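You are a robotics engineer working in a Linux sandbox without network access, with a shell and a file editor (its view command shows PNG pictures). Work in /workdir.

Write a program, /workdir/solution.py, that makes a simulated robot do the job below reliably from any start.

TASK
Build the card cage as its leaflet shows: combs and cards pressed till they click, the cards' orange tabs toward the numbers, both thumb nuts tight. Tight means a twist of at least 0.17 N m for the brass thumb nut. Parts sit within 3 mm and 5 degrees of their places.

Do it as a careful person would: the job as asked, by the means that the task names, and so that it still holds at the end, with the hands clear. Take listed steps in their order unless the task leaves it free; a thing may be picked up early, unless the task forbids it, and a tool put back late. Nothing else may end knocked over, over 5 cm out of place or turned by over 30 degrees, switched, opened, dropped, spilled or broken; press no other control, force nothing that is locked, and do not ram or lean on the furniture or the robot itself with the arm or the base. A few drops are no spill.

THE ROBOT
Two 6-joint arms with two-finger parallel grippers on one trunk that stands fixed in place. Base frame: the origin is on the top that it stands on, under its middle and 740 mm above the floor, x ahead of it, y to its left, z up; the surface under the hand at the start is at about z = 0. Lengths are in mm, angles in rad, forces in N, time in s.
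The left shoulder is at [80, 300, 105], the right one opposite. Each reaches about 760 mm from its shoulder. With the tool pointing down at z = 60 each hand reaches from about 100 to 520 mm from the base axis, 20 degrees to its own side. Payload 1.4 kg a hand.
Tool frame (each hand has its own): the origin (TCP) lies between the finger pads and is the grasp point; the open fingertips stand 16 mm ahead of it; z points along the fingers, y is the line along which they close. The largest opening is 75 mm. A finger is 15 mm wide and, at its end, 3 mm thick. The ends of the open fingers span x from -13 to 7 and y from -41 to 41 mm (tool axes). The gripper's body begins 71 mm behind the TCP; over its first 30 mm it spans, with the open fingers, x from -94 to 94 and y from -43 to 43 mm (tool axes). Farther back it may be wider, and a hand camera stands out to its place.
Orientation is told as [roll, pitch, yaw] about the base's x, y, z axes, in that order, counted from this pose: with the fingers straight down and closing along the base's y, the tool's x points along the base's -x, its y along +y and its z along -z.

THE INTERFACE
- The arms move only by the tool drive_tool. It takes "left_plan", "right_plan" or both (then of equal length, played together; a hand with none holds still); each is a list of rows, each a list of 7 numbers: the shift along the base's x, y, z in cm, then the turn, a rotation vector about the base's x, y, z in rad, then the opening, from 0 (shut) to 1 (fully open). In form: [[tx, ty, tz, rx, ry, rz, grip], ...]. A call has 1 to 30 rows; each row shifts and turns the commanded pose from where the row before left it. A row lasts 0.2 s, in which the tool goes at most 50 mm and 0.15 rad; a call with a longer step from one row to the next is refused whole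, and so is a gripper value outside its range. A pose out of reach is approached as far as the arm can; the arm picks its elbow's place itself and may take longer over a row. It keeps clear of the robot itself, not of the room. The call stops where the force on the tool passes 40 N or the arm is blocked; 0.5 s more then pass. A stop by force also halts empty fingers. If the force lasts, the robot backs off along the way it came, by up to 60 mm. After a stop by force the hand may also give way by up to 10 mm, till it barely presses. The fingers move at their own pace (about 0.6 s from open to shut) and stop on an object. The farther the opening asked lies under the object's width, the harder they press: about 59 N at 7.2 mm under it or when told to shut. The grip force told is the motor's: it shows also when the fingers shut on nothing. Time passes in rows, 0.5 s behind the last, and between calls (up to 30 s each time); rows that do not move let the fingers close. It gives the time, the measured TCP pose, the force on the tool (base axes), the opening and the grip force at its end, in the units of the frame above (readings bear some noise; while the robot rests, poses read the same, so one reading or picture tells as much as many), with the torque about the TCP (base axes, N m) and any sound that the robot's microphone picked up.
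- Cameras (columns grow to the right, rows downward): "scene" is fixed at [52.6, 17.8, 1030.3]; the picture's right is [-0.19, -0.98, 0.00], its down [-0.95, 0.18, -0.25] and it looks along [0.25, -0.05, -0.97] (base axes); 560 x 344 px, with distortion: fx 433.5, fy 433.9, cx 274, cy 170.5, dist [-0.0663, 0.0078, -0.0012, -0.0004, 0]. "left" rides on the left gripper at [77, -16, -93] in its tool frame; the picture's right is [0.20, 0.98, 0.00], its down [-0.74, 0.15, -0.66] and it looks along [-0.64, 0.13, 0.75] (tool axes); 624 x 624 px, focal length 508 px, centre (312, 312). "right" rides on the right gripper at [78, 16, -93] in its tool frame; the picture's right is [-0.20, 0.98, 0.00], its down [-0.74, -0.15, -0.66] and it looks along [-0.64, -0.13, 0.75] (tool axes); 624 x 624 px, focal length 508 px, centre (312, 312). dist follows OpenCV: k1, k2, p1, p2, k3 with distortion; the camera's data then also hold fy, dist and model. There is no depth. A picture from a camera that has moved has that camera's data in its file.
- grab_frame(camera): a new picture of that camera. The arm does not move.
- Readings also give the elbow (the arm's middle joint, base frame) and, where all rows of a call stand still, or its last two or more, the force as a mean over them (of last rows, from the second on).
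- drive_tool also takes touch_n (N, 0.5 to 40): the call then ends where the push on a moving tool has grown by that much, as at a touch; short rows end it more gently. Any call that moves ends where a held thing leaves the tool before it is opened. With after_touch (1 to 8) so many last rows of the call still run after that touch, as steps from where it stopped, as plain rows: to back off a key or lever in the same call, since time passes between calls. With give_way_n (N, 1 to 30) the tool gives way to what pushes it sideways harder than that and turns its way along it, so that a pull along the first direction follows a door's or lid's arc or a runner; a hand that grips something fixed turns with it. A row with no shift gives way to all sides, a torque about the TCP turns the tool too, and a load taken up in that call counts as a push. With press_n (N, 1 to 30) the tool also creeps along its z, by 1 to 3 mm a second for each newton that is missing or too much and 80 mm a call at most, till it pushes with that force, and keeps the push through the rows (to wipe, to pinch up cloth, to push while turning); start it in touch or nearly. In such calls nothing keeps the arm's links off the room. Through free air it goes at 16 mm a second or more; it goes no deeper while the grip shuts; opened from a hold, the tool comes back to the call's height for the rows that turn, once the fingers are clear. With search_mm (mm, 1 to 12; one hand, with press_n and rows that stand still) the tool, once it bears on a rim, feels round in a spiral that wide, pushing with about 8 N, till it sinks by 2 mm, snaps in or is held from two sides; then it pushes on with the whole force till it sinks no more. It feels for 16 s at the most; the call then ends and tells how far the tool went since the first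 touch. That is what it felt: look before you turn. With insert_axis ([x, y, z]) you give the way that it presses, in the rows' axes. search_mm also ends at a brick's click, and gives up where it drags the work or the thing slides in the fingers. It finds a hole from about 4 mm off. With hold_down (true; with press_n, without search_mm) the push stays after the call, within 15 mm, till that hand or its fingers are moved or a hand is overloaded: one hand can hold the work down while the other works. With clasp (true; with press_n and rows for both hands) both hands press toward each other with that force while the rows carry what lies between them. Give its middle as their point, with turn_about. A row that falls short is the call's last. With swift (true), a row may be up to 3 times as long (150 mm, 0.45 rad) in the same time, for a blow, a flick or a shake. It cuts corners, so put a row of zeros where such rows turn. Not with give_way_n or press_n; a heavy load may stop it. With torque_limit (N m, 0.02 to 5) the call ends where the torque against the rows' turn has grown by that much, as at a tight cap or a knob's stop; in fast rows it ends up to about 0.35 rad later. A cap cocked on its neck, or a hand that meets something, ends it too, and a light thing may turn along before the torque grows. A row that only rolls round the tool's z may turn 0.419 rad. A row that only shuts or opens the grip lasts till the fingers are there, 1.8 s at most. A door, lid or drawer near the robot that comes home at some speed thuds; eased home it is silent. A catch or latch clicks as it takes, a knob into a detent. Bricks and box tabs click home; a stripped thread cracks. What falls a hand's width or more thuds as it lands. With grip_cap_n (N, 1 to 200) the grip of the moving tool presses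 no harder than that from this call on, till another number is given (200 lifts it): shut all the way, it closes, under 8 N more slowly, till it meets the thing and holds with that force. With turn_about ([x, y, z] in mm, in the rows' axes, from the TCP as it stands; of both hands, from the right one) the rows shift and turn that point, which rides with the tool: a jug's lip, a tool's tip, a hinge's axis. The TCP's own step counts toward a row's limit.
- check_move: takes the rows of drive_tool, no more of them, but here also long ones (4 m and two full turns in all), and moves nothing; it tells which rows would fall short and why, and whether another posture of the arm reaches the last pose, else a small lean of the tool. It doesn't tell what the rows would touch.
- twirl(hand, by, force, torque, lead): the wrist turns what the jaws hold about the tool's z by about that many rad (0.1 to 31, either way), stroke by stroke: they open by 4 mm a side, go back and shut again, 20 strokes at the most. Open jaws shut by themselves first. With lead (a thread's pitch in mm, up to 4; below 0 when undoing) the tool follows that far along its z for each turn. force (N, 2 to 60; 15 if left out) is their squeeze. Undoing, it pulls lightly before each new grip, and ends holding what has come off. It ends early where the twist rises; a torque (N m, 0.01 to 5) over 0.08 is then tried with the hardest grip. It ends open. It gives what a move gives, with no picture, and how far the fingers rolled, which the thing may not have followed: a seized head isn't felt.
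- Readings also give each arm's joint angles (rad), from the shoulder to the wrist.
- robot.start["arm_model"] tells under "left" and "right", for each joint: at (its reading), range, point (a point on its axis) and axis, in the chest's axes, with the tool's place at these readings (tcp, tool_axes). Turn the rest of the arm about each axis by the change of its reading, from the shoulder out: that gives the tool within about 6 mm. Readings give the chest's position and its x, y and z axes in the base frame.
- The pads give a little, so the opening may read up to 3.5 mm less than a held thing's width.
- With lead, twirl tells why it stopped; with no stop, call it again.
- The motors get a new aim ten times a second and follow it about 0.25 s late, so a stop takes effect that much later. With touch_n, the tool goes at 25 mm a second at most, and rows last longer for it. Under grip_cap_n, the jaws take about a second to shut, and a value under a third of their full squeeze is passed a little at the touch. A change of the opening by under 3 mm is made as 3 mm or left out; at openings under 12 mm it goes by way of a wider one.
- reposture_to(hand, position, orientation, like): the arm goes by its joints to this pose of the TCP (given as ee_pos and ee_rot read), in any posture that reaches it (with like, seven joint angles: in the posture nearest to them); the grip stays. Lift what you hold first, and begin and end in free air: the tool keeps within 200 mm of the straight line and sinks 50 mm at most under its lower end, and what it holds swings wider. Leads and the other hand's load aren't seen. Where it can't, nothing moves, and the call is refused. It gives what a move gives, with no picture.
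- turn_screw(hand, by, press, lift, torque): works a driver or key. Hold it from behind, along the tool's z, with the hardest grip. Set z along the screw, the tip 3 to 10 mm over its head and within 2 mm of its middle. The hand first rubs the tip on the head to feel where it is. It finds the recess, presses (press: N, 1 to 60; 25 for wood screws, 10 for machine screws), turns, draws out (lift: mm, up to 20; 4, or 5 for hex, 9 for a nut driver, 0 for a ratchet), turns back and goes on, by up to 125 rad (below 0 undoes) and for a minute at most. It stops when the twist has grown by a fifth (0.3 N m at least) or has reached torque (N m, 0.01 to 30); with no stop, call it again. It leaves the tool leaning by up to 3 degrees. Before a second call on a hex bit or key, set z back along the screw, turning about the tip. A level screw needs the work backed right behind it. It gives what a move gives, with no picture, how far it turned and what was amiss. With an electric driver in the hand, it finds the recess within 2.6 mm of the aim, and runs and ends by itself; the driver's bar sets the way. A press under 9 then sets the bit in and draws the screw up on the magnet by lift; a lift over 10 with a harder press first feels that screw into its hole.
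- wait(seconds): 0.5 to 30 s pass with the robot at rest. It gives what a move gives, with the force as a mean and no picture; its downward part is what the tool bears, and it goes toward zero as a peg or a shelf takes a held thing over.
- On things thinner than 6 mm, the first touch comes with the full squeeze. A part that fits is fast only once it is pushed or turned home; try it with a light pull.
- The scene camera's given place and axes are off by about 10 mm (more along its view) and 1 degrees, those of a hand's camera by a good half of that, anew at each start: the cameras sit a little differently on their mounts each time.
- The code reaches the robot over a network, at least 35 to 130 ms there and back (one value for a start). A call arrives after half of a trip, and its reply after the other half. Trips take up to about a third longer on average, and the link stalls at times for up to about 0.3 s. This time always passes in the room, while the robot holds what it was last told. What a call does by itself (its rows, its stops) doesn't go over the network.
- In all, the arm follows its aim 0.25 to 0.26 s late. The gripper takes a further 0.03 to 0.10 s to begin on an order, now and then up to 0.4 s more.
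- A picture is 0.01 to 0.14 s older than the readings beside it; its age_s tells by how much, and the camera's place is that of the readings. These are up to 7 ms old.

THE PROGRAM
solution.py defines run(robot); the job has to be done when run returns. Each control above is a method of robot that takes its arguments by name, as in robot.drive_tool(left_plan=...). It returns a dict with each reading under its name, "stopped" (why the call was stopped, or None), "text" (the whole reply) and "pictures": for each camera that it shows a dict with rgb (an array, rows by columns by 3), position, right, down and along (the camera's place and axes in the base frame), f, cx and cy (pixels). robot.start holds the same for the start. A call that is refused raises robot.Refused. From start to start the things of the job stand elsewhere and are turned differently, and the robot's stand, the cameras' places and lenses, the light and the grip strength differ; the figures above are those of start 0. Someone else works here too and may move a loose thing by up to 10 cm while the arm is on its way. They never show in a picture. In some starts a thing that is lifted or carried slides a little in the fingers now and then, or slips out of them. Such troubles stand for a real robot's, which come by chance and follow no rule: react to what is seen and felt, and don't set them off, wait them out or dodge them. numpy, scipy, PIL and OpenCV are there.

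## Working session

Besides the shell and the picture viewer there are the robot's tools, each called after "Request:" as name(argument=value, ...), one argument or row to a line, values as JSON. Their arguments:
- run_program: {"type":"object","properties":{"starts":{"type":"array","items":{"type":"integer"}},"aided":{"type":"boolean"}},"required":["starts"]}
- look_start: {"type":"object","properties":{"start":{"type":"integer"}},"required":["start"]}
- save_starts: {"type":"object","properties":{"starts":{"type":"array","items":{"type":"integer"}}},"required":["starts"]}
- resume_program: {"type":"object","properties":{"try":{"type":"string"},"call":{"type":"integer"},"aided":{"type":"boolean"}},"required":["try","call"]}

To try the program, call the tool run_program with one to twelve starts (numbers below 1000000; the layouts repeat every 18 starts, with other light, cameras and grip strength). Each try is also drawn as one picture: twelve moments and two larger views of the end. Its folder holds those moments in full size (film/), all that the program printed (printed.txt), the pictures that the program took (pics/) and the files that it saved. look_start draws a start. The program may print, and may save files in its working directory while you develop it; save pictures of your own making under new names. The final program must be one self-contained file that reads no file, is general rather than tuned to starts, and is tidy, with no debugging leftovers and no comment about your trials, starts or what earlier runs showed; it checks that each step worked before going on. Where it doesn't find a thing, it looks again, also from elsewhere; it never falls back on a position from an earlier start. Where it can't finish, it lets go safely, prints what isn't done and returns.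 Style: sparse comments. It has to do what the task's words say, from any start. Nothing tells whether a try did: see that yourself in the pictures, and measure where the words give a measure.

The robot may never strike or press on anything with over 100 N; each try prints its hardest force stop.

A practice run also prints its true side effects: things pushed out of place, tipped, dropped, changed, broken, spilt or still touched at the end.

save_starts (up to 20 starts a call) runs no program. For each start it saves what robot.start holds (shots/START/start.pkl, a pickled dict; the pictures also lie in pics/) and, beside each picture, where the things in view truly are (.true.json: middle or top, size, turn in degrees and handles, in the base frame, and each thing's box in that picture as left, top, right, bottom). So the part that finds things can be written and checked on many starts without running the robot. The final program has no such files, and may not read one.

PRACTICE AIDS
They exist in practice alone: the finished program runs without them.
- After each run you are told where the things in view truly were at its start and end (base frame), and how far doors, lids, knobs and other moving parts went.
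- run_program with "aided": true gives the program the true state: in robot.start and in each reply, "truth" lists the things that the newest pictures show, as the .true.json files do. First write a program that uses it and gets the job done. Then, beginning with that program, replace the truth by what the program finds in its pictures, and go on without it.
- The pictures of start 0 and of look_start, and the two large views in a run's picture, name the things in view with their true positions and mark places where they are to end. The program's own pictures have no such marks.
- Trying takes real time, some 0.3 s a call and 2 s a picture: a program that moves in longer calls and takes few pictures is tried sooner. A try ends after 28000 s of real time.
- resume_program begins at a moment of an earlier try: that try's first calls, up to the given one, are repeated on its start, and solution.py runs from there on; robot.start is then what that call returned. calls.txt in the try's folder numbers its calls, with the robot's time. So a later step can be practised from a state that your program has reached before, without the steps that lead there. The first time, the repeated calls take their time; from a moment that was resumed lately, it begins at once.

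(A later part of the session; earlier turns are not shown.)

```bash
cd /workdir && cat lib/e_vision.py lib/f_find.py
```

```text
# ---------------------------------------------------------------- pictures

def camera_pose(picture):
    axes = np.array([picture['right'], picture['down'], picture['along']]).T
    return T(Rotation.from_matrix(axes).as_matrix(), picture['position'])


class View:
    """A picture with its camera's pose; `covers` are the (shape, pose) pairs of the robot that hide part of it."""

    def __init__(self, picture, C, white, covers=()):
        self.picture, self.C, self.white, self.covers = picture, C, white, list(covers)
        self.f, self.c = picture['f'], np.array([picture['cx'], picture['cy']]) - .5
        self.rgb = cv2.GaussianBlur(picture['rgb'].astype(np.float32), (0, 0), .7) / np.float32(white)
        self.size = np.array(self.rgb.shape[1::-1])

    @property
    def eye(self):
        return self.C[:3, 3]

    def project(self, X):
        local = (X - self.eye) @ self.C[:3, :3]
        return local[..., :2] / np.maximum(local[..., 2:], 1) * self.f + self.c

    def rays(self, U):
        flat = (np.asarray(U, float) - self.c) / self.f
        return unit(np.concatenate([flat, np.ones_like(flat[..., :1])], -1)) @ self.C[:3, :3].T

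    def sample(self, U):
        U = U.astype(np.float32)
        return cv2.remap(self.rgb, U[..., 0], U[..., 1], cv2.INTER_LINEAR, borderMode=cv2.BORDER_REPLICATE)

    def tones(self):
        return tone(cv2.resize(self.rgb, None, fx=.5, fy=.5, interpolation=cv2.INTER_AREA))

    def within(self, U, rim=3):
        return ((U > rim) & (U < self.size - 1 - rim)).all(-1)


def cast(things, eye, D):
    far, colour = np.full(len(D), np.inf), np.full(len(D), NOTHING)
    for shape, M in things:
        t, code = shape.cast(at(inv(M), eye), D @ M[:3, :3])
        hit = t < far
        far[hit], colour[hit] = t[hit], code[hit]
    return far, colour


def outline(view, shape, M, others):
    """The points of a shape's outline that a view should show, their normals, and the colours on both sides."""
    eye = unit(at(inv(M), view.eye) - shape.P)
    d1, d2, mark = (eye * shape.n1).sum(1), (eye * shape.n2).sum(1), shape.outside >= 0
    X = at(M, shape.P)
    U = view.project(X)
    i = np.nonzero(np.where(mark, d1 > .3, (d1 - shape.sheen) * (d2 - shape.sheen) < 0) & view.within(U, 4))[0]
    X, U, mark = X[i], U[i], mark[i]
    if not len(i):
        return i, U, i, i
    N = unit(view.project(X + .3 * shape.tangent[i] @ M[:3, :3].T) - U)[:, ::-1] * [-1, 1]
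    out = np.where(mark[:, None], shape.n2[i], shape.n1[i] + shape.n2[i]) @ M[:3, :3].T
    N *= np.where(((view.project(X + .1 * out) - U) * N).sum(1) < 0, -1, 1)[:, None]
    rays = view.rays(np.vstack([U + k * N for k in (0, -1.5, 1.5, 3)]))
    far, colour = (a.reshape(4, -1) for a in cast([(shape, M), *others, *view.covers], view.eye, rays))
    distance = norm(X - view.eye)
    outside = np.where(mark, shape.outside[i], colour[2])
    ok = (far[0] > distance - .7) & (far[2:] > distance - 4).all(0) & (colour[:2] != HIDDEN).all(0)
    ok &= mark | (colour[1] == shape.inside[i]) & (outside != shape.inside[i])
    return i[ok], N[ok], shape.inside[i][ok], np.where(outside == CODE['paper'], 0, np.maximum(outside, 0))[ok]


def edges(view, U, N, inside, outside, reach):
    """For each point, the offsets along its normal and how much each looks like the expected edge."""
    t = np.arange(-reach - 3, reach + 4)
    line = U[:, None] + t[:, None] * N[:, None]
    P = sum(view.sample(line + k * (N[:, ::-1] * [1, -1])[:, None]) for k in (-1.2, 0, 1.2)) / 3
    g = norm(P[:, :-2] - P[:, 2:])
    a, b, c = g[:, 1:-3], g[:, 2:-2], g[:, 3:-1]
    before, after = (P[:, :-6] + P[:, 1:-5]) / 2, (P[:, 6:] + P[:, 5:-1]) / 2
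    q = np.zeros_like(b)
    for k, m in set(zip(inside, outside)):
        rows = (inside == k) & (outside == m)
        inner, outer = tone(before[rows]), tone(after[rows])
        behind = np.maximum(likeness(m, outer), .5 * ramp(outer[2], .35, .2))
        q[rows] = likeness(k, inner) * behind * (1 - .8 * likeness(k, outer) * (k != CODE['other']))
    q *= (b >= a) & (b > c) & view.within(line[:, 3:-3], 2)
    faint = .012 + .03 * P[:, 3:-3].mean(-1)
    return t[3:-3] + np.clip(.5 * (a - c) / np.minimum(a - 2 * b + c, -1e-6), -.5, .5), q * b * b / (b * b + faint ** 2)


class Fit:
    """A shape's pose from its edges in some views, with M0 and cov as what was known before."""

    def __init__(self, shape, M0, cov, views, others=(), reach=(12, 6, 3), start=None):
        M, W0 = M0 if start is None else start, np.linalg.inv(cov)
        H, self.found, self.count, self.trace = W0, 0, 0, {}
        for R in reach:
            data = []
            for view in views:
                i, N, inside, outside = outline(view, shape, M, others)
                if len(i) > 2:
                    U = view.project(at(M, shape.P[i]))
                    data.append((view, shape.P[i], N, U, *edges(view, U, N, inside, outside, R)))
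            for sigma in np.maximum(R * np.array([.7, .5, .35, .25, .17]), .7):
                H, g, self.found, self.count = W0.copy(), -W0 @ gap(M, M0), 0, 0
                for view, P, N, U, t, q in data:
                    X = at(M, P)
                    V = view.project(X)
                    r = t - ((V - U) * N).sum(1)[:, None]
                    w = q * np.exp(-.5 * (r / sigma) ** 2)
                    r, w = (w * r).sum(1) / (w.sum(1) + 1e-9), w.sum(1) / (w.sum(1) + .15)
                    G = np.stack([((view.project(X + .1 * e) - V) * N).sum(1) * 10 for e in np.eye(3)], 1)
                    J = np.hstack([G, np.cross(X - M[:3, 3], G)])
                    weighted = J.T * w / (1.5 ** 2 + (sigma / 2) ** 2)
                    H += weighted @ J
                    g += weighted @ r
                    self.found += (w > .5).sum()
                    self.count += len(w)
                    self.trace[id(view)] = (V, N, r, w, P)  # dev
                M = nudge(M, np.linalg.solve(H, g))
        self.M, self.cov, self.share = M, np.linalg.inv(H), self.found / max(self.count, 1)


def shifts(shape, M, view, others, radius, most=1):
    """The picture shifts, within a radius, that best lay a shape's outline on edges."""
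    i, N, inside, outside = outline(view, shape, M, others)
    if len(i) < 6:
        return [np.zeros(2)]
    q = edges(view, view.project(at(M, shape.P[i])), N, inside, outside, int(radius * 1.42) + 2)[1]
    q = cv2.GaussianBlur(cv2.dilate(q, np.ones((1, 3))), (0, 1), 2)
    S = np.array(list(itertools.product(range(-radius, radius + 1, 2), repeat=2)), float)
    score = q[np.arange(len(i)), np.rint(S @ N.T).astype(int) + q.shape[1] // 2].mean(1)
    best = []
    for _ in range(most):
        best.append(S[score.argmax()])
        score[norm(S - best[-1]) < 12] = 0
    return best


def slid(M, shape, view, pixels):
    """M moved across a view by so many pixels."""
    depth = (at(M, shape.middle) - view.eye) @ view.C[:3, 2]
    return moved(M, view.C[:3, :2] @ (pixels / view.f) * depth)


def search(shape, M, cov, view, others):
    """The best fit in one view, looked for as widely as the doubt about the pose asks."""
    doubt = np.sqrt(cov.diagonal()[:3].sum()) * view.f / norm(at(M, shape.middle) - view.eye)
    if doubt < 7:
        return Fit(shape, M, cov, [view], others, (9, 5, 3))
    starts = [slid(M, shape, view, s) for s in shifts(shape, M, view, others, int(min(80, doubt * 2)), 4)]
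    starts += [starts[0] @ T(p=[0, y, 0]) for y in (PITCH, -PITCH) if doubt > 30]
    return max((Fit(shape, M, cov, [view], others, (16, 9, 5, 3), start) for start in starts), key=lambda fit: fit.found)


def table_white(views):
    """The colour of the lit table top in front of the robot."""
    grid, found = box(np.arange(60, 330, 6), np.arange(-340, 340, 6), [0]), []
    for view in views:
        U = view.project(grid)
        free = view.within(U) & np.isinf(cast(view.covers, view.eye, unit(grid - view.eye))[0])
        found += list(view.picture['rgb'][tuple(np.rint(U[free]).astype(int).T[::-1])] + .1)
    value = np.mean(found, 1)
    hues = np.array(found) / value[:, None]
    return hues[(norm(hues - np.median(hues, 0)) < .05) & (value > 60)].mean(0) * np.percentile(value, 65)


# ---------------------------------------------------------------- finding things

GRID, LEVELS = 2.5, np.arange(2, 135, 4)
CAMERA_DOUBT = spread(2.2, .008)


def refine(shape, M, cov, views, others):
    """Fits a shape in the views that show it best, each with its own camera error; gives share found and pose."""
    def worth(view):
        U = view.project(at(M, shape.P[outline(view, shape, M, others)[0]]))
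        return len(U) * np.linalg.det(np.cov(U.T) + np.eye(2)) ** .3 if len(U) > 8 else 0

    near = [view for view in views if view.within(view.project(at(M, shape.corners[::3]))).any()]
    fits = []
    for view in sorted(near, key=worth, reverse=True)[:6]:
        if fits and worth(view) == 0:
            break
        S = cov + CAMERA_DOUBT
        fits.append(fit := search(shape, M, S, view, others))
        if fit.share > .5:
            gain = cov @ np.linalg.inv(S)
            M, cov = nudge(M, gain @ gap(fit.M, M)), cov - gain @ (S - fit.cov) @ gain.T
    shares = sorted(fit.found / (fit.count + 3) for fit in fits) or [0]
    return np.average(shares, weights=np.linspace(1, 2, len(shares))), M


class Plan:
    """A patch of the table seen from above: maps of how well some views agree on a colour at a height."""

    def __init__(self, views, low, high, scenery):
        self.views, self.low, self.known = views, np.array(low, float), {}
        self.size = tuple(((np.array(high) - low) / GRID).astype(int)[::-1])
        self.ground = np.stack(np.meshgrid(*map(np.arange, self.size))[::-1], -1) * GRID + self.low
        for view in views:
            self.known[view] = (np.full(156 * 156, np.inf), np.full(156 * 156, NOTHING))
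            self.cover(view.covers, [view])
        self.cover(scenery)

    def cover(self, things, views=None):
        """Notes known things, which hide what lies behind them and explain their own colour."""
        self.layers = {}
        for view in views or self.views:
            pixels = (np.stack(np.meshgrid(np.arange(156), np.arange(156)), -1).reshape(-1, 2) + .5) * view.size / 156 - .5
            (far, colour), (nearest, colours) = cast(things, view.eye, view.rays(pixels)), self.known[view]
            colours[far < nearest] = colour[far < nearest]
            np.minimum(nearest, far, out=nearest)

    def layer(self, code, z):
        if (code, z) not in self.layers:
            X, total, weight = np.dstack([self.ground, np.full(self.size[::-1], z)]).astype(np.float32), 0, .5
            for view in self.views:
                far, colour = (a.reshape(156, 156) for a in self.known[view])
                explained = np.isin(colour, (code, HIDDEN, CODE['paper']))
                far = cv2.erode(np.where(explained, 0, np.minimum(far, 900)).astype(np.float32), np.ones((3, 3)))
                U = ((view.project(X) + .5) / view.size).astype(np.float32)
                like, far = (cv2.remap(a, U * len(a) - .5, None, cv2.INTER_LINEAR)
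                             for a in (likeness(code, view.tones).astype(np.float32), far))
                distance = norm(X - view.eye)
                trust = (distance < far + 9) * ramp(distance, 750, 250)
                total, weight = total + trust * like, weight + trust
            self.layers[code, z] = (total / weight).astype(np.float32)
        return self.layers[code, z]

    def candidates(self, shape, rest, turns, most, taken=()):
        """The best poses, with their scores, for a shape that rests in a given way and is turned by one of `turns`."""
        corners = at(rest, shape.corners)
        low, high = corners.min(0), corners.max(0)
        reach = np.arange(-(n := int(norm(corners[:, :2]).max() / GRID) + 5), n + 1) * GRID
        slices = []
        for share in (.6,) if high[2] - low[2] < 25 else (.3, .6, .93):
            z = round(low[2] + share * (high[2] - low[2]))
            X = at(inv(rest), box(reach, reach, [z]))
            masks = {}
            for E, code, _, _ in shape.parts:
                masks[code] = masks.get(code, False) | ((X @ E[:, :3].T + E[:, 3]).max(1) < 1.4).reshape(len(reach), -1)
            for code, mask in masks.items():
                if code > 0 and code != CODE['grey'] and mask.any():
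                    inner, outer = (cv2.dilate(np.float32(mask), np.ones((k, k))) for k in (3, 9))
                    slices.append((self.layer(code, z), np.float32(mask / mask.sum() - .6 * (outer - inner) / (outer - inner).sum())))
        scores = []
        for turn in turns:
            A = cv2.getRotationMatrix2D((n, n), np.degrees(turn), 1)
            scores.append(sum(cv2.filter2D(layer, -1, cv2.warpAffine(kernel, A, kernel.shape), borderType=cv2.BORDER_CONSTANT)
                              for layer, kernel in slices) / len(slices))
        best, turn, found = np.max(scores, 0), np.argmax(scores, 0), []
        for point in taken:
            best[norm((self.ground - point[:2]) / (55, 26)) < 1] = 0
        for _ in range(most):
            spot = np.unravel_index(best.argmax(), best.shape)
            found.append((best[spot], T(Rz(turns[turn[spot]]), [*self.ground[spot], 0]) @ rest))
            best[norm(self.ground - self.ground[spot]) < 10 + n * GRID * .4] = 0
        return found

    def poses(self, shape, most):
        """The best poses, with their scores, for a shape that may lie or lean in any way."""
        codes, channel = np.unique(shape.probes[:, 3].astype(int), return_inverse=True)
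        volume = np.array([np.pad(np.dstack([self.layer(code, z) for z in LEVELS]), 1) for code in codes])
        cells = np.array([GRID, GRID, LEVELS[1] - LEVELS[0]])
        origin, probes = np.r_[self.low, LEVELS[0]] - cells, np.float32(shape.probes[:, :3] - shape.middle)

        def score(R, p):
            index = np.rint((probes @ np.float32(R).transpose(0, 2, 1) + (p - origin)[:, None]) / cells).astype(int)
            x, y, z = np.clip(index, 0, np.array(volume.shape[1:]) - 1).transpose(2, 0, 1)
            return volume[channel, x, y, z] @ shape.probes[:, 4]

        def tilts(sizes):
            return Rotation.from_rotvec(RNG.normal(size=(len(sizes), 3)) * sizes[:, None]).as_matrix()

        n, odds = 24000, np.float64(volume[channel[0]]).ravel() ** 6 + 1e-12
        p = np.array(np.unravel_index(RNG.choice(len(odds), n, p=odds / odds.sum()), volume.shape[1:])).T * cells + origin
        R = Rotation.from_rotvec(RNG.uniform(-PI, PI, (n, 1)) * UP).as_matrix() @ tilts(RNG.random(n) ** 2 * .7)
        R = R @ Rotation.create_group('O').as_matrix()[RNG.integers(24, size=n)]
        best, flips = score(R, p), Rotation.create_group('D2').as_matrix()
        for n, rounds, size in ((1500, 8, 8), (400, 30, 5), (150, 60, 2.5)):
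            keep = np.argsort(-best)[:n]
            R, p, best = R[keep], p[keep], best[keep]
            for k in range(rounds):
                sizes = size * RNG.random(n)
                S = tilts(sizes / norm(probes).max() * RNG.uniform(0, 3, n)) @ R @ flips[RNG.integers(4, size=n) * (k % 3 == 0)]
                q = p + RNG.normal(size=(n, 3)) * sizes[:, None]
                better = (new := score(S, q)) > best
                R[better], p[better], best[better] = S[better], q[better], new[better]
        found = []
        for k in np.argsort(-best):
            M = T(R[k], p[k]) @ T(p=-shape.middle)
            if all(norm(at(M, probes + shape.middle)[:, None] - at(N, probes + shape.middle)).min(1).mean() > 7 for _, N in found):
                found.append((best[k], M))
        return found[:most]
```

```bash
cd /workdir && cat lib/g_arm.py lib/h_cell.py
```

```text
# ---------------------------------------------------------------- arms

def box_distances(balls, boxes):
    """For each ball (x, y, z, radius), how far it stays from the nearest of some boxes (pose, half sizes)."""
    axes = np.stack([inv(M)[:3] for M, _ in boxes], 1).reshape(-1, 4).astype(np.float32)
    half = np.array([h for _, h in boxes], np.float32).T[..., None]
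    points = np.c_[balls[:, :3], np.ones(len(balls))].astype(np.float32)
    out = np.abs(axes @ points.T).reshape(3, len(boxes), -1) - half
    return (np.sqrt((np.maximum(out, 0) ** 2).sum(0)) + np.minimum(out.max(0), 0)).min(0) - balls[:, 3]


def ball_distance(A, B):
    return (norm(A[:, None, :3] - B[:, :3]) - A[:, None, 3] - B[:, 3]).min()


def carried(M, balls):
    return np.c_[at(M, balls[:, :3]), balls[:, 3]]


def between(A, B, n):
    """n poses along the straight way from A to B, ending with B."""
    return [nudge(A, gap(B, A) * (k + 1) / n) for k in range(n)]


PLAY = np.r_[np.full(3, 1.), np.full(3, .003)]
STIFFNESS = np.array([110., 150, 110, 13, 9, 9])


class Arm:
    """One arm. Its true pose is its read pose, corrected by what the cameras have shown.

    Its share of the cell's state holds the offsets of its joints, its base and its camera, and its passing play.
    """

    def __init__(self, cell, side, index):
        self.cell, self.side = cell, side
        self.errors, self.slack = slice(index, index + 21), slice(index + 15, index + 21)
        self.held, self.G, self.hold, self.grip, self.q = None, None, None, 1., None
        self.read(cell.robot.start)
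        self.told_mount = inv(self.reading) @ camera_pose(cell.robot.start['pictures'][side])
        self.mount = self.told_mount
        self.white = np.full(3, 120.)

    def read(self, reply):
        roll, pitch, yaw = reply[self.side + '_ee_rot']
        self.width = reply[self.side + '_grip_width']
        self.force, self.torque = (np.array(reply[self.side + key]) for key in ('_contact_force', '_wrist_torque'))
        reading = T(Rz(yaw) @ Ry(pitch) @ Rx(roll) @ DOWN, reply[self.side + '_ee_pos'])
        q = ik(self.side, reading)
        way = 0 if self.q is None else norm(q - self.q)
        if way > .004:
            self.cell.forget(self.slack, np.diag(PLAY ** 2), .85 * np.exp(-way / .5))
        self.reading, self.q = reading, q
        if self.held:
            self.held.M = self.tool @ inv(self.G)

    def pose(self, q, state=None):
        x = (self.cell.state if state is None else state)[self.errors]
        return nudge(moved(fk(self.side, q + x[:6]), x[6:9]), x[15:])

    def camera(self, q, state=None):
        x = (self.cell.state if state is None else state)[self.errors]
        return self.pose(q, state) @ nudge(self.mount, x[9:15])

    def solve(self, M):
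        x = self.cell.state[self.errors]
        return ik(self.side, moved(nudge(M, -x[15:]), -x[6:9])) - x[:6]

    @property
    def tool(self):
        return self.pose(self.q)

    @property
    def other(self):
        return next(arm for arm in self.cell.arms if arm is not self)

    def covers(self):
        """The solids of this arm, as far as they hide things from its own camera."""
        x = self.cell.state[self.errors]
        shoulder, elbow, root, _, swivel = chain(self.side, self.q + x[:6])[0] + x[6:9]
        return hand_covers(self.tool, self.width) + [link_cover(shoulder, elbow), link_cover(root, swivel)]

    def balls(self, q, width):
        """Balls that enclose the upper arm, the rest of the links, and the hand."""
        x = self.cell.state[self.errors]
        (shoulder, elbow, root, wrist, swivel), tool = chain(self.side, q + x[:6])
        motor = swivel + 50 * Rz(q[0]) @ Ry(q[1:4].sum()) @ UP
        upper = np.c_[np.linspace(shoulder, elbow, 6) + x[6:9], np.full(6, 46)]
        fore = np.c_[np.vstack([np.linspace(root, wrist, 5), swivel, motor]) + x[6:9], [58, 52, 50, 50, 54, 46, 46]]
        return upper, fore, carried(moved(tool, x[6:9] + x[15:18]), hand_balls(width))

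    def clearance(self, qs, width=None, load=None, ignore=(), other=None, floor=0):
        """How far each posture stays from all things, and from a floor; `load` is a held shape with its grasp."""
        width = self.width if width is None else width
        boxes = self.cell.boxes([self.held, *ignore])
        theirs = np.vstack(self.other.balls(*(other or (self.other.q, self.other.width))))
        result = []
        for q in qs:
            upper, fore, hand = self.balls(q, width)
            if load:
                hand = np.vstack([hand, carried(self.pose(q) @ inv(load[1]), load[0].balls)])
            mine = np.vstack([upper[2:], fore, hand])
            near = theirs[norm(theirs[:, :3] - hand[0, :3]) < 330]
            room = min(box_distances(mine, boxes).min(), ball_distance(hand, upper), ball_distance(mine[:11], theirs),
                       ball_distance(hand, near) if len(near) else np.inf)
            result.append((room, (mine[:, 2] - mine[:, 3]).min() - floor))
        return np.array(result).reshape(-1, 2)

    @property
    def load(self):
        return self.held and (self.held.shape, self.G)

    # ---- moving

    def call(self, control, **arguments):
        reply = getattr(self.cell.robot, control)(**arguments)
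        for arm in self.cell.arms:
            arm.read(reply)
        self.cell.listen(reply)
        return reply

    def play(self, qs, rest=0, free=False, **options):
        """Goes through postures, one a row, as steps from where the arm is read; `free` if nothing is to stop it."""
        poses = [self.reading] + [fk(self.side, q) for q in qs]
        rows = [[*(d[:3] / 10), *d[3:], self.grip] for d in map(gap, poses[1:], poses)] + [[0] * 6 + [self.grip]] * rest
        for k in range(0, len(rows), 30):
            reply = self.call('drive_tool', **{self.side + '_plan': np.array(rows[k:k + 30], float).tolist()}, **options)
            if 'would meet' in reply['text']:
                raise Trouble('the arm comes too close to the robot')
            if reply['stopped'] and free:
                raise Trouble('stopped on the way: %s' % reply['stopped'])
            if reply['stopped']:
                break
        return reply

    def glide(self, M, step=8., **options):
        """Goes along a straight line."""
        d = gap(M, self.tool)
        qs = [self.solve(N) for N in between(self.tool, M, int(max(norm(d[:3]) / step, norm(d[3:]) / .08)) + 1)]
        if min(map(leeway, qs)) < -.03:
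            raise Trouble('out of reach')
        return self.play([np.clip(q, LOW + .005, HIGH - .005) for q in qs], **options)

    def push(self, force, point):
        """A step toward pressing straight down on a point with a force, free of side loads."""
        J = np.array([gap(fk(self.side, self.q + 1e-5 * e), self.reading) for e in np.eye(6)])
        missing = np.r_[force * UP - self.force, np.cross(point - self.tool[:3, 3], UP) * force / 1000 - self.torque]
        step = -.5 * (J * [100, 100, 100, 1e5, 1e5, 1e5]) @ missing / STIFFNESS
        return self.play([self.q + step * k / 3 for k in (1, 2, 3)], rest=3)

    def settle(self, M, within=.7, points=((0, 0, 0),), tries=4):
        """Corrects the pose till some points that ride with the tool are close enough to their places."""
        for _ in range(tries):
            if norm((at(M, points) - at(self.tool, points)) * [1, 1, .5]).max() < within:
                break
            self.glide(M)

    def open(self, width):
        self.grip = float(np.clip(width / 75, 0, 1))
        self.play([], rest=1)

    def shut(self, force=200):
        self.grip = 0.
        self.play([], rest=1, grip_cap_n=force)

    def sweep(self, a, b, step):
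        """Postures from a to b, about `step` mm apart."""
        n = int(np.abs(b - a) @ [480, 450, 350, 260, 200, 170] * .7 / step) + 1
        return list(np.linspace(a, b, n + 1)[1:])

    def route(self, goal):
        """Corner postures of a way to a goal that keeps well off everything between its ends."""
        ends = np.array([self.q, goal])
        margins = self.clearance(ends, load=self.load, floor=55) - 1.5
        tips = np.array([self.pose(q)[:3, 3] for q in ends])

        def free(a, b, want):
            qs = self.sweep(a, b, 12)
            if min(map(leeway, qs)) < min(0, leeway(ends[0])):
                return False
            for some in (qs[2::5], qs):
                away = norm(np.array([self.pose(q)[:3, 3] for q in some]).reshape(-1, 1, 3) - tips)
                need = np.minimum(want, (margins + want * away[..., None] / (120, 70)).min(1))
                if (self.clearance(some, load=self.load, floor=55) < need).any():
                    return False
            return True

        def raised(q, by):
            return np.clip(q + by * np.array([0, -1, .3, .5, 0, 0]), LOW + .05, HIGH - .05)

        for want in (30, 14):
            for by in (0, .15, .3, .55):
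                way = [ends[0], raised(ends[0], by), raised(goal, by), goal] if by else list(ends)
                if all(free(a, b, want) for a, b in zip(way, way[1:])):
                    return way
            trees = [[[q]] for q in ends]
            for k in range(500):
                tree, rest = trees[k % 2], trees[1 - k % 2]
                aim = ends[RNG.integers(2)] + RNG.normal(0, .55, 6) + [0, -.25, 0, 0, 0, 0]
                aim = np.clip(aim, LOW + .08, HIGH - .08)
                branch = min(tree, key=lambda way: norm(way[-1] - aim))
                aim = branch[-1] + unit(aim - branch[-1]) * min(norm(aim - branch[-1]), RNG.uniform(.1, .9))
                if free(branch[-1], aim, want):
                    tree.append(branch + [aim])
                    nearest = min(rest, key=lambda way: norm(way[-1] - aim))
                    if free(aim, nearest[-1], want):
                        way = (tree[-1] + nearest[::-1])[::1 - k % 2 * 2]
                        for i in range(len(way) - 2, 0, -1):
                            if free(way[i - 1], way[i + 1], want):
                                del way[i]
                        return way
        raise NoWay('no free way')

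    def move(self, goal):
        """Goes to a posture through free air."""
        for _ in range(3):
            way = self.route(goal)
            fine = np.array([way[0]] + [q for a, b in zip(way, way[1:]) for q in self.sweep(a, b, 4)])
            poses = [fk(self.side, q) for q in fine]
            steps = [max(norm(d[:3]) / 38, norm(d[3:]) / .125) for d in map(gap, poses[1:], poses)]
            length = np.r_[0, np.cumsum(steps)]
            rows = np.arange(int(length[-1] + 2.5), 0, -1)
            pace = np.minimum(1, np.minimum(rows - 1, rows[::-1]) / 2.5 + .3)
            marks = np.cumsum(pace) / pace.sum() * length[-1]
            self.play(np.array([np.interp(marks, length, joint) for joint in fine.T]).T, free=True)
            if norm(self.q - goal) < .15:
                return
        raise Trouble('the arm does not get there')

    def park(self):
        if norm(self.q - PARK[self.side]) > .1:
            self.move(PARK[self.side])

    # ---- looking

    def look(self):
        reply = self.cell.robot.grab_frame(camera=self.side)
        picture = reply['pictures'][self.side]
        self.cell.listen(reply)
        view = View(picture, self.camera(self.q), self.white, self.covers() + self.other.covers() + [(CAMERA, self.other.tool)])
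        view.arm, view.q = self, self.q
        return view

    def find_mount(self, pictures):
        """Where the camera sits on the hand, from the outline of the open fingers."""
        shape, views = finger_outline(75), [View(picture, self.told_mount, self.white) for picture in pictures]
        starts = [moved(slid(T(), shape, views[0], s), depth * self.told_mount[:3, 2])
                  for s in shifts(shape, T(), views[0], [], 56, 2) for depth in (0, -8, 8)]
        fits = [Fit(shape, T(), spread(6, .008), views[:1], reach=(20, 14, 9, 5), start=M) for M in starts]
        fit = Fit(shape, T(), spread(6, .008), views, reach=(5, 3), start=max(fits, key=lambda fit: fit.found).M)
        if fit.share > .55:
            self.mount = inv(fit.M) @ self.told_mount
        else:
            self.cell.forget(slice(self.errors.start + 9, self.slack.start), spread(5, .008))


# ---------------------------------------------------------------- the work cell

FRAME, PART = slice(0, 6), slice(6, 12)
PARK = {side: np.array([.1 * sign, -.4, .35, 1.2, 0, 0]) for side, sign in SIGN.items()}


def block(x, y, z):
    V = box(x, y, z)
    return T(p=V.mean(0)), np.ptp(V, axis=0) / 2


class Cell:
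    """The robot and what it knows of the room.

    A Kalman filter joins the errors of the cage's pose, of the pose of the part in work, and of both arms.
    """

    def __init__(self, robot):
        self.robot, self.things, self.cage, self.part = robot, [Thing('trunk', TRUNK, T())], None, None
        arm = np.r_[np.full(6, .03), 8, 8, 3, np.full(3, .6), np.full(3, .003), PLAY]
        self.state, self.cov = np.zeros(54), np.diag(np.r_[np.ones(12), arm, arm] ** 2)
        self.arms = [Arm(self, side, 12 + 21 * k) for k, side in enumerate(SIGN)]
        self.unseen = [block((130, 900), (-900, 900), (0, 85)), block((370, 900), (-900, 900), (0, 275)),
                       block((600, 900), (-900, 900), (0, 1500)), block((-900, 900), (-900, -420), (0, 1500))]

    def boxes(self, ignore=()):
        return self.unseen + [(thing.M @ M, half) for thing in self.things if thing not in ignore
                              for M, half in thing.shape.bulk]

    def scenery(self, *ignore):
        return [(thing.shape, thing.M) for thing in self.things if thing not in ignore]

    def add(self, thing):
        self.things.append(thing)
        return thing

    def forget(self, which, cov, keep=0.):
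        self.state[which] *= keep
        self.cov[which] *= keep
        self.cov[:, which] *= keep
        self.cov[which, which] += (1 - keep ** 2) * cov

    def fix_frame(self):
        """From now on everything is told relative to where the cage is taken to be."""
        self.cov -= self.cov[:, FRAME] @ np.linalg.solve(self.cov[FRAME, FRAME] + spread(.01, 1e-5), self.cov[FRAME])

    def focus(self, part, cov):
        """Makes a part the one in work; its spread is along the tool's axes if it is held."""
        self.part = part
        self.forget(PART, cov)

    def listen(self, reply):
        if self.part and 'snap' in str(reply.get('heard')):
            self.part.clicked = True

    def holder(self, thing):
        return next((arm for arm in self.arms if arm.held is thing), None)

    def where(self, thing, state):
        arm = self.holder(thing)
        if arm:
            return arm.pose(arm.q, state) @ nudge(T(), state[PART]) @ inv(arm.G)
        return nudge(thing.M, state[FRAME if thing is self.cage else PART])

    def sight(self, view, thing, share=.5, least=12):
        """Fits the cage or the part in work in an arm's newest view, and refines the state."""
        def seen(state):
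            return gap(view.C @ inv(view.arm.camera(view.q, state)) @ self.where(thing, state), thing.M)

        view.C = view.arm.camera(view.q)
        H = np.array([seen(self.state + 1e-4 * e) / 1e-4 for e in np.eye(len(self.state))]).T
        S = H @ self.cov @ H.T + spread(.2, .001)
        fit = search(thing.shape, thing.M, S, view, self.scenery(thing))
        d = gap(fit.M, thing.M)
        if fit.share < share or fit.found < least or d @ np.linalg.solve(S, d) > 45:
            return None
        gain = self.cov @ H.T @ np.linalg.inv(S)
        self.state, self.cov = self.state + gain @ d, self.cov - gain @ (S - fit.cov) @ gain.T
        for each in filter(None, (self.cage, self.part)):
            each.M = self.where(each, self.state)
            arm = self.holder(each)
            if arm:
                arm.G = inv(each.M) @ arm.tool
        self.state[:12] = 0
        view.C, view.covers[:5] = view.arm.camera(view.q), view.arm.covers()
        return fit

    def observe(self, arm):
        """A new view, in which the cage corrects the arm."""
        view = arm.look()
        view.anchor = self.cage.M if self.cage and self.sight(view, self.cage, least=30) else None
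        return view

    def shown(self, C, points, scenery):
        """Which points a camera at C would see."""
        local = at(inv(C), points)
        far, _ = cast(scenery, C[:3, 3], unit(points - C[:3, 3]))
        return (np.abs(local[:, :2]).max(1) < .58 * local[:, 2]) & (far > norm(local) - 3)

    def viewpoints(self, arm, points, distance, prefer, ignore=(), passing=()):
        """The best free postures from which an arm's camera sees some points, clear of postures of the other arm."""
        target, options, best = points.mean(0), [], []
        others = [(q, arm.other.width) for q in (arm.other.q, *passing)]
        for turn, steep, roll, far in itertools.product(
                np.arange(16) * PI / 8, (.55, .8, 1.05, 1.3), np.arange(-3, 4) * .45, (1, 1.3, 1.7, 2.2)):
            R = Rz(turn) @ Ry(steep) @ [[0, 0, 1], [1, 0, 0], [0, 1, 0]] @ Rz(roll)
            C = T(R @ Rx(-.26), target - R[:, 2] * distance * far)
            q = ik(arm.side, C @ inv(arm.mount))
            if leeway(q) > .03:
                options.append((prefer(C, q) + far - 1 + .5 * abs(steep - 1) + .12 * norm(q - arm.q), C))
        scenery = self.scenery(arm.held, *ignore) + arm.other.covers() + [(CAMERA, arm.other.tool)]
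        for cost, C in sorted(options, key=first):
            if len(best) == 3 and cost > best[-1][0]:
                break
            q = arm.solve(C @ inv(arm.mount))
            if leeway(q) > .05 and all(arm.clearance([q], load=arm.load, other=other).min() > 28 for other in others):
                shown = self.shown(C, points, scenery + hand_covers(arm.pose(q), arm.width))
                best = sorted(best + [(cost + 4 * (1 - shown.mean()), q)] * int(shown.any()), key=first)[:3]
        return [q for _, q in best]

    def aim(self, arm, points, distance, prefer, **options):
        """Moves an arm's camera to where it sees some points; tells whether it could."""
        for q in self.viewpoints(arm, points, distance, prefer, **options):
            with contextlib.suppress(NoWay):
                arm.move(q)
                return True
        return False

    def glance(self, arm, points, distance, earlier=(), **options):
        """A view of some points, from another side than the earlier views if that can be had; or None."""
        middle = points.mean(0)

        def alike(C, q):
            return sum(max(0, 1 - norm(unit(middle - view.eye) - unit(middle - C[:3, 3])) / .5)
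                       * (1 + max(0, 1 - norm(view.q - q))) for view in earlier)

        arm.other.park()
        return self.observe(arm) if self.aim(arm, points, distance, alike, **options) else None

    def scan(self, low, high, times, views):
        """Adds views till each spot of a patch of the table, or of the low things on it, has been seen so many times."""
        columns = box(*(np.arange(a + 20, b, 40) for a, b in zip(low, high)), np.arange(5, 120, 15))
        solid = [(thing.M @ M, half) for thing in self.things for M, half in thing.shape.bulk]
        taken = (box_distances(np.c_[columns, np.zeros(len(columns))], solid) < 4).reshape(-1, 8)
        top = (taken * np.arange(1, 9)).max(1)
        points = columns.reshape(-1, 8, 3)[top < 8, top[top < 8]]
        points = points[np.isinf([cast(self.scenery(), p, UP[None])[0][0] for p in points])]
        near = norm(points[:, None] - points) < 150

        def covered(view):
            return self.shown(view.C, points, self.scenery() + view.covers) & (norm(points - view.eye) < 480)

        need = times - sum(map(covered, views), np.zeros(len(points)))
        for arm in sorted(self.arms, key=lambda arm: -norm(arm.q - PARK[arm.side])):
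            while (wanted := (need > 0) & (points[:, 1] * SIGN[arm.side] > -20)).any():
                group = near[np.argmax((near @ (need * wanted)) * wanted)] & wanted
                earlier = [view for view in views if self.shown(view.C, points[group], []).mean() > .5]
                need[group] -= .5
                if view := self.glance(arm, points[group], 280, earlier):
                    views.append(view)
                    need -= covered(view) * np.where(group, .5, 1)
        return views
```

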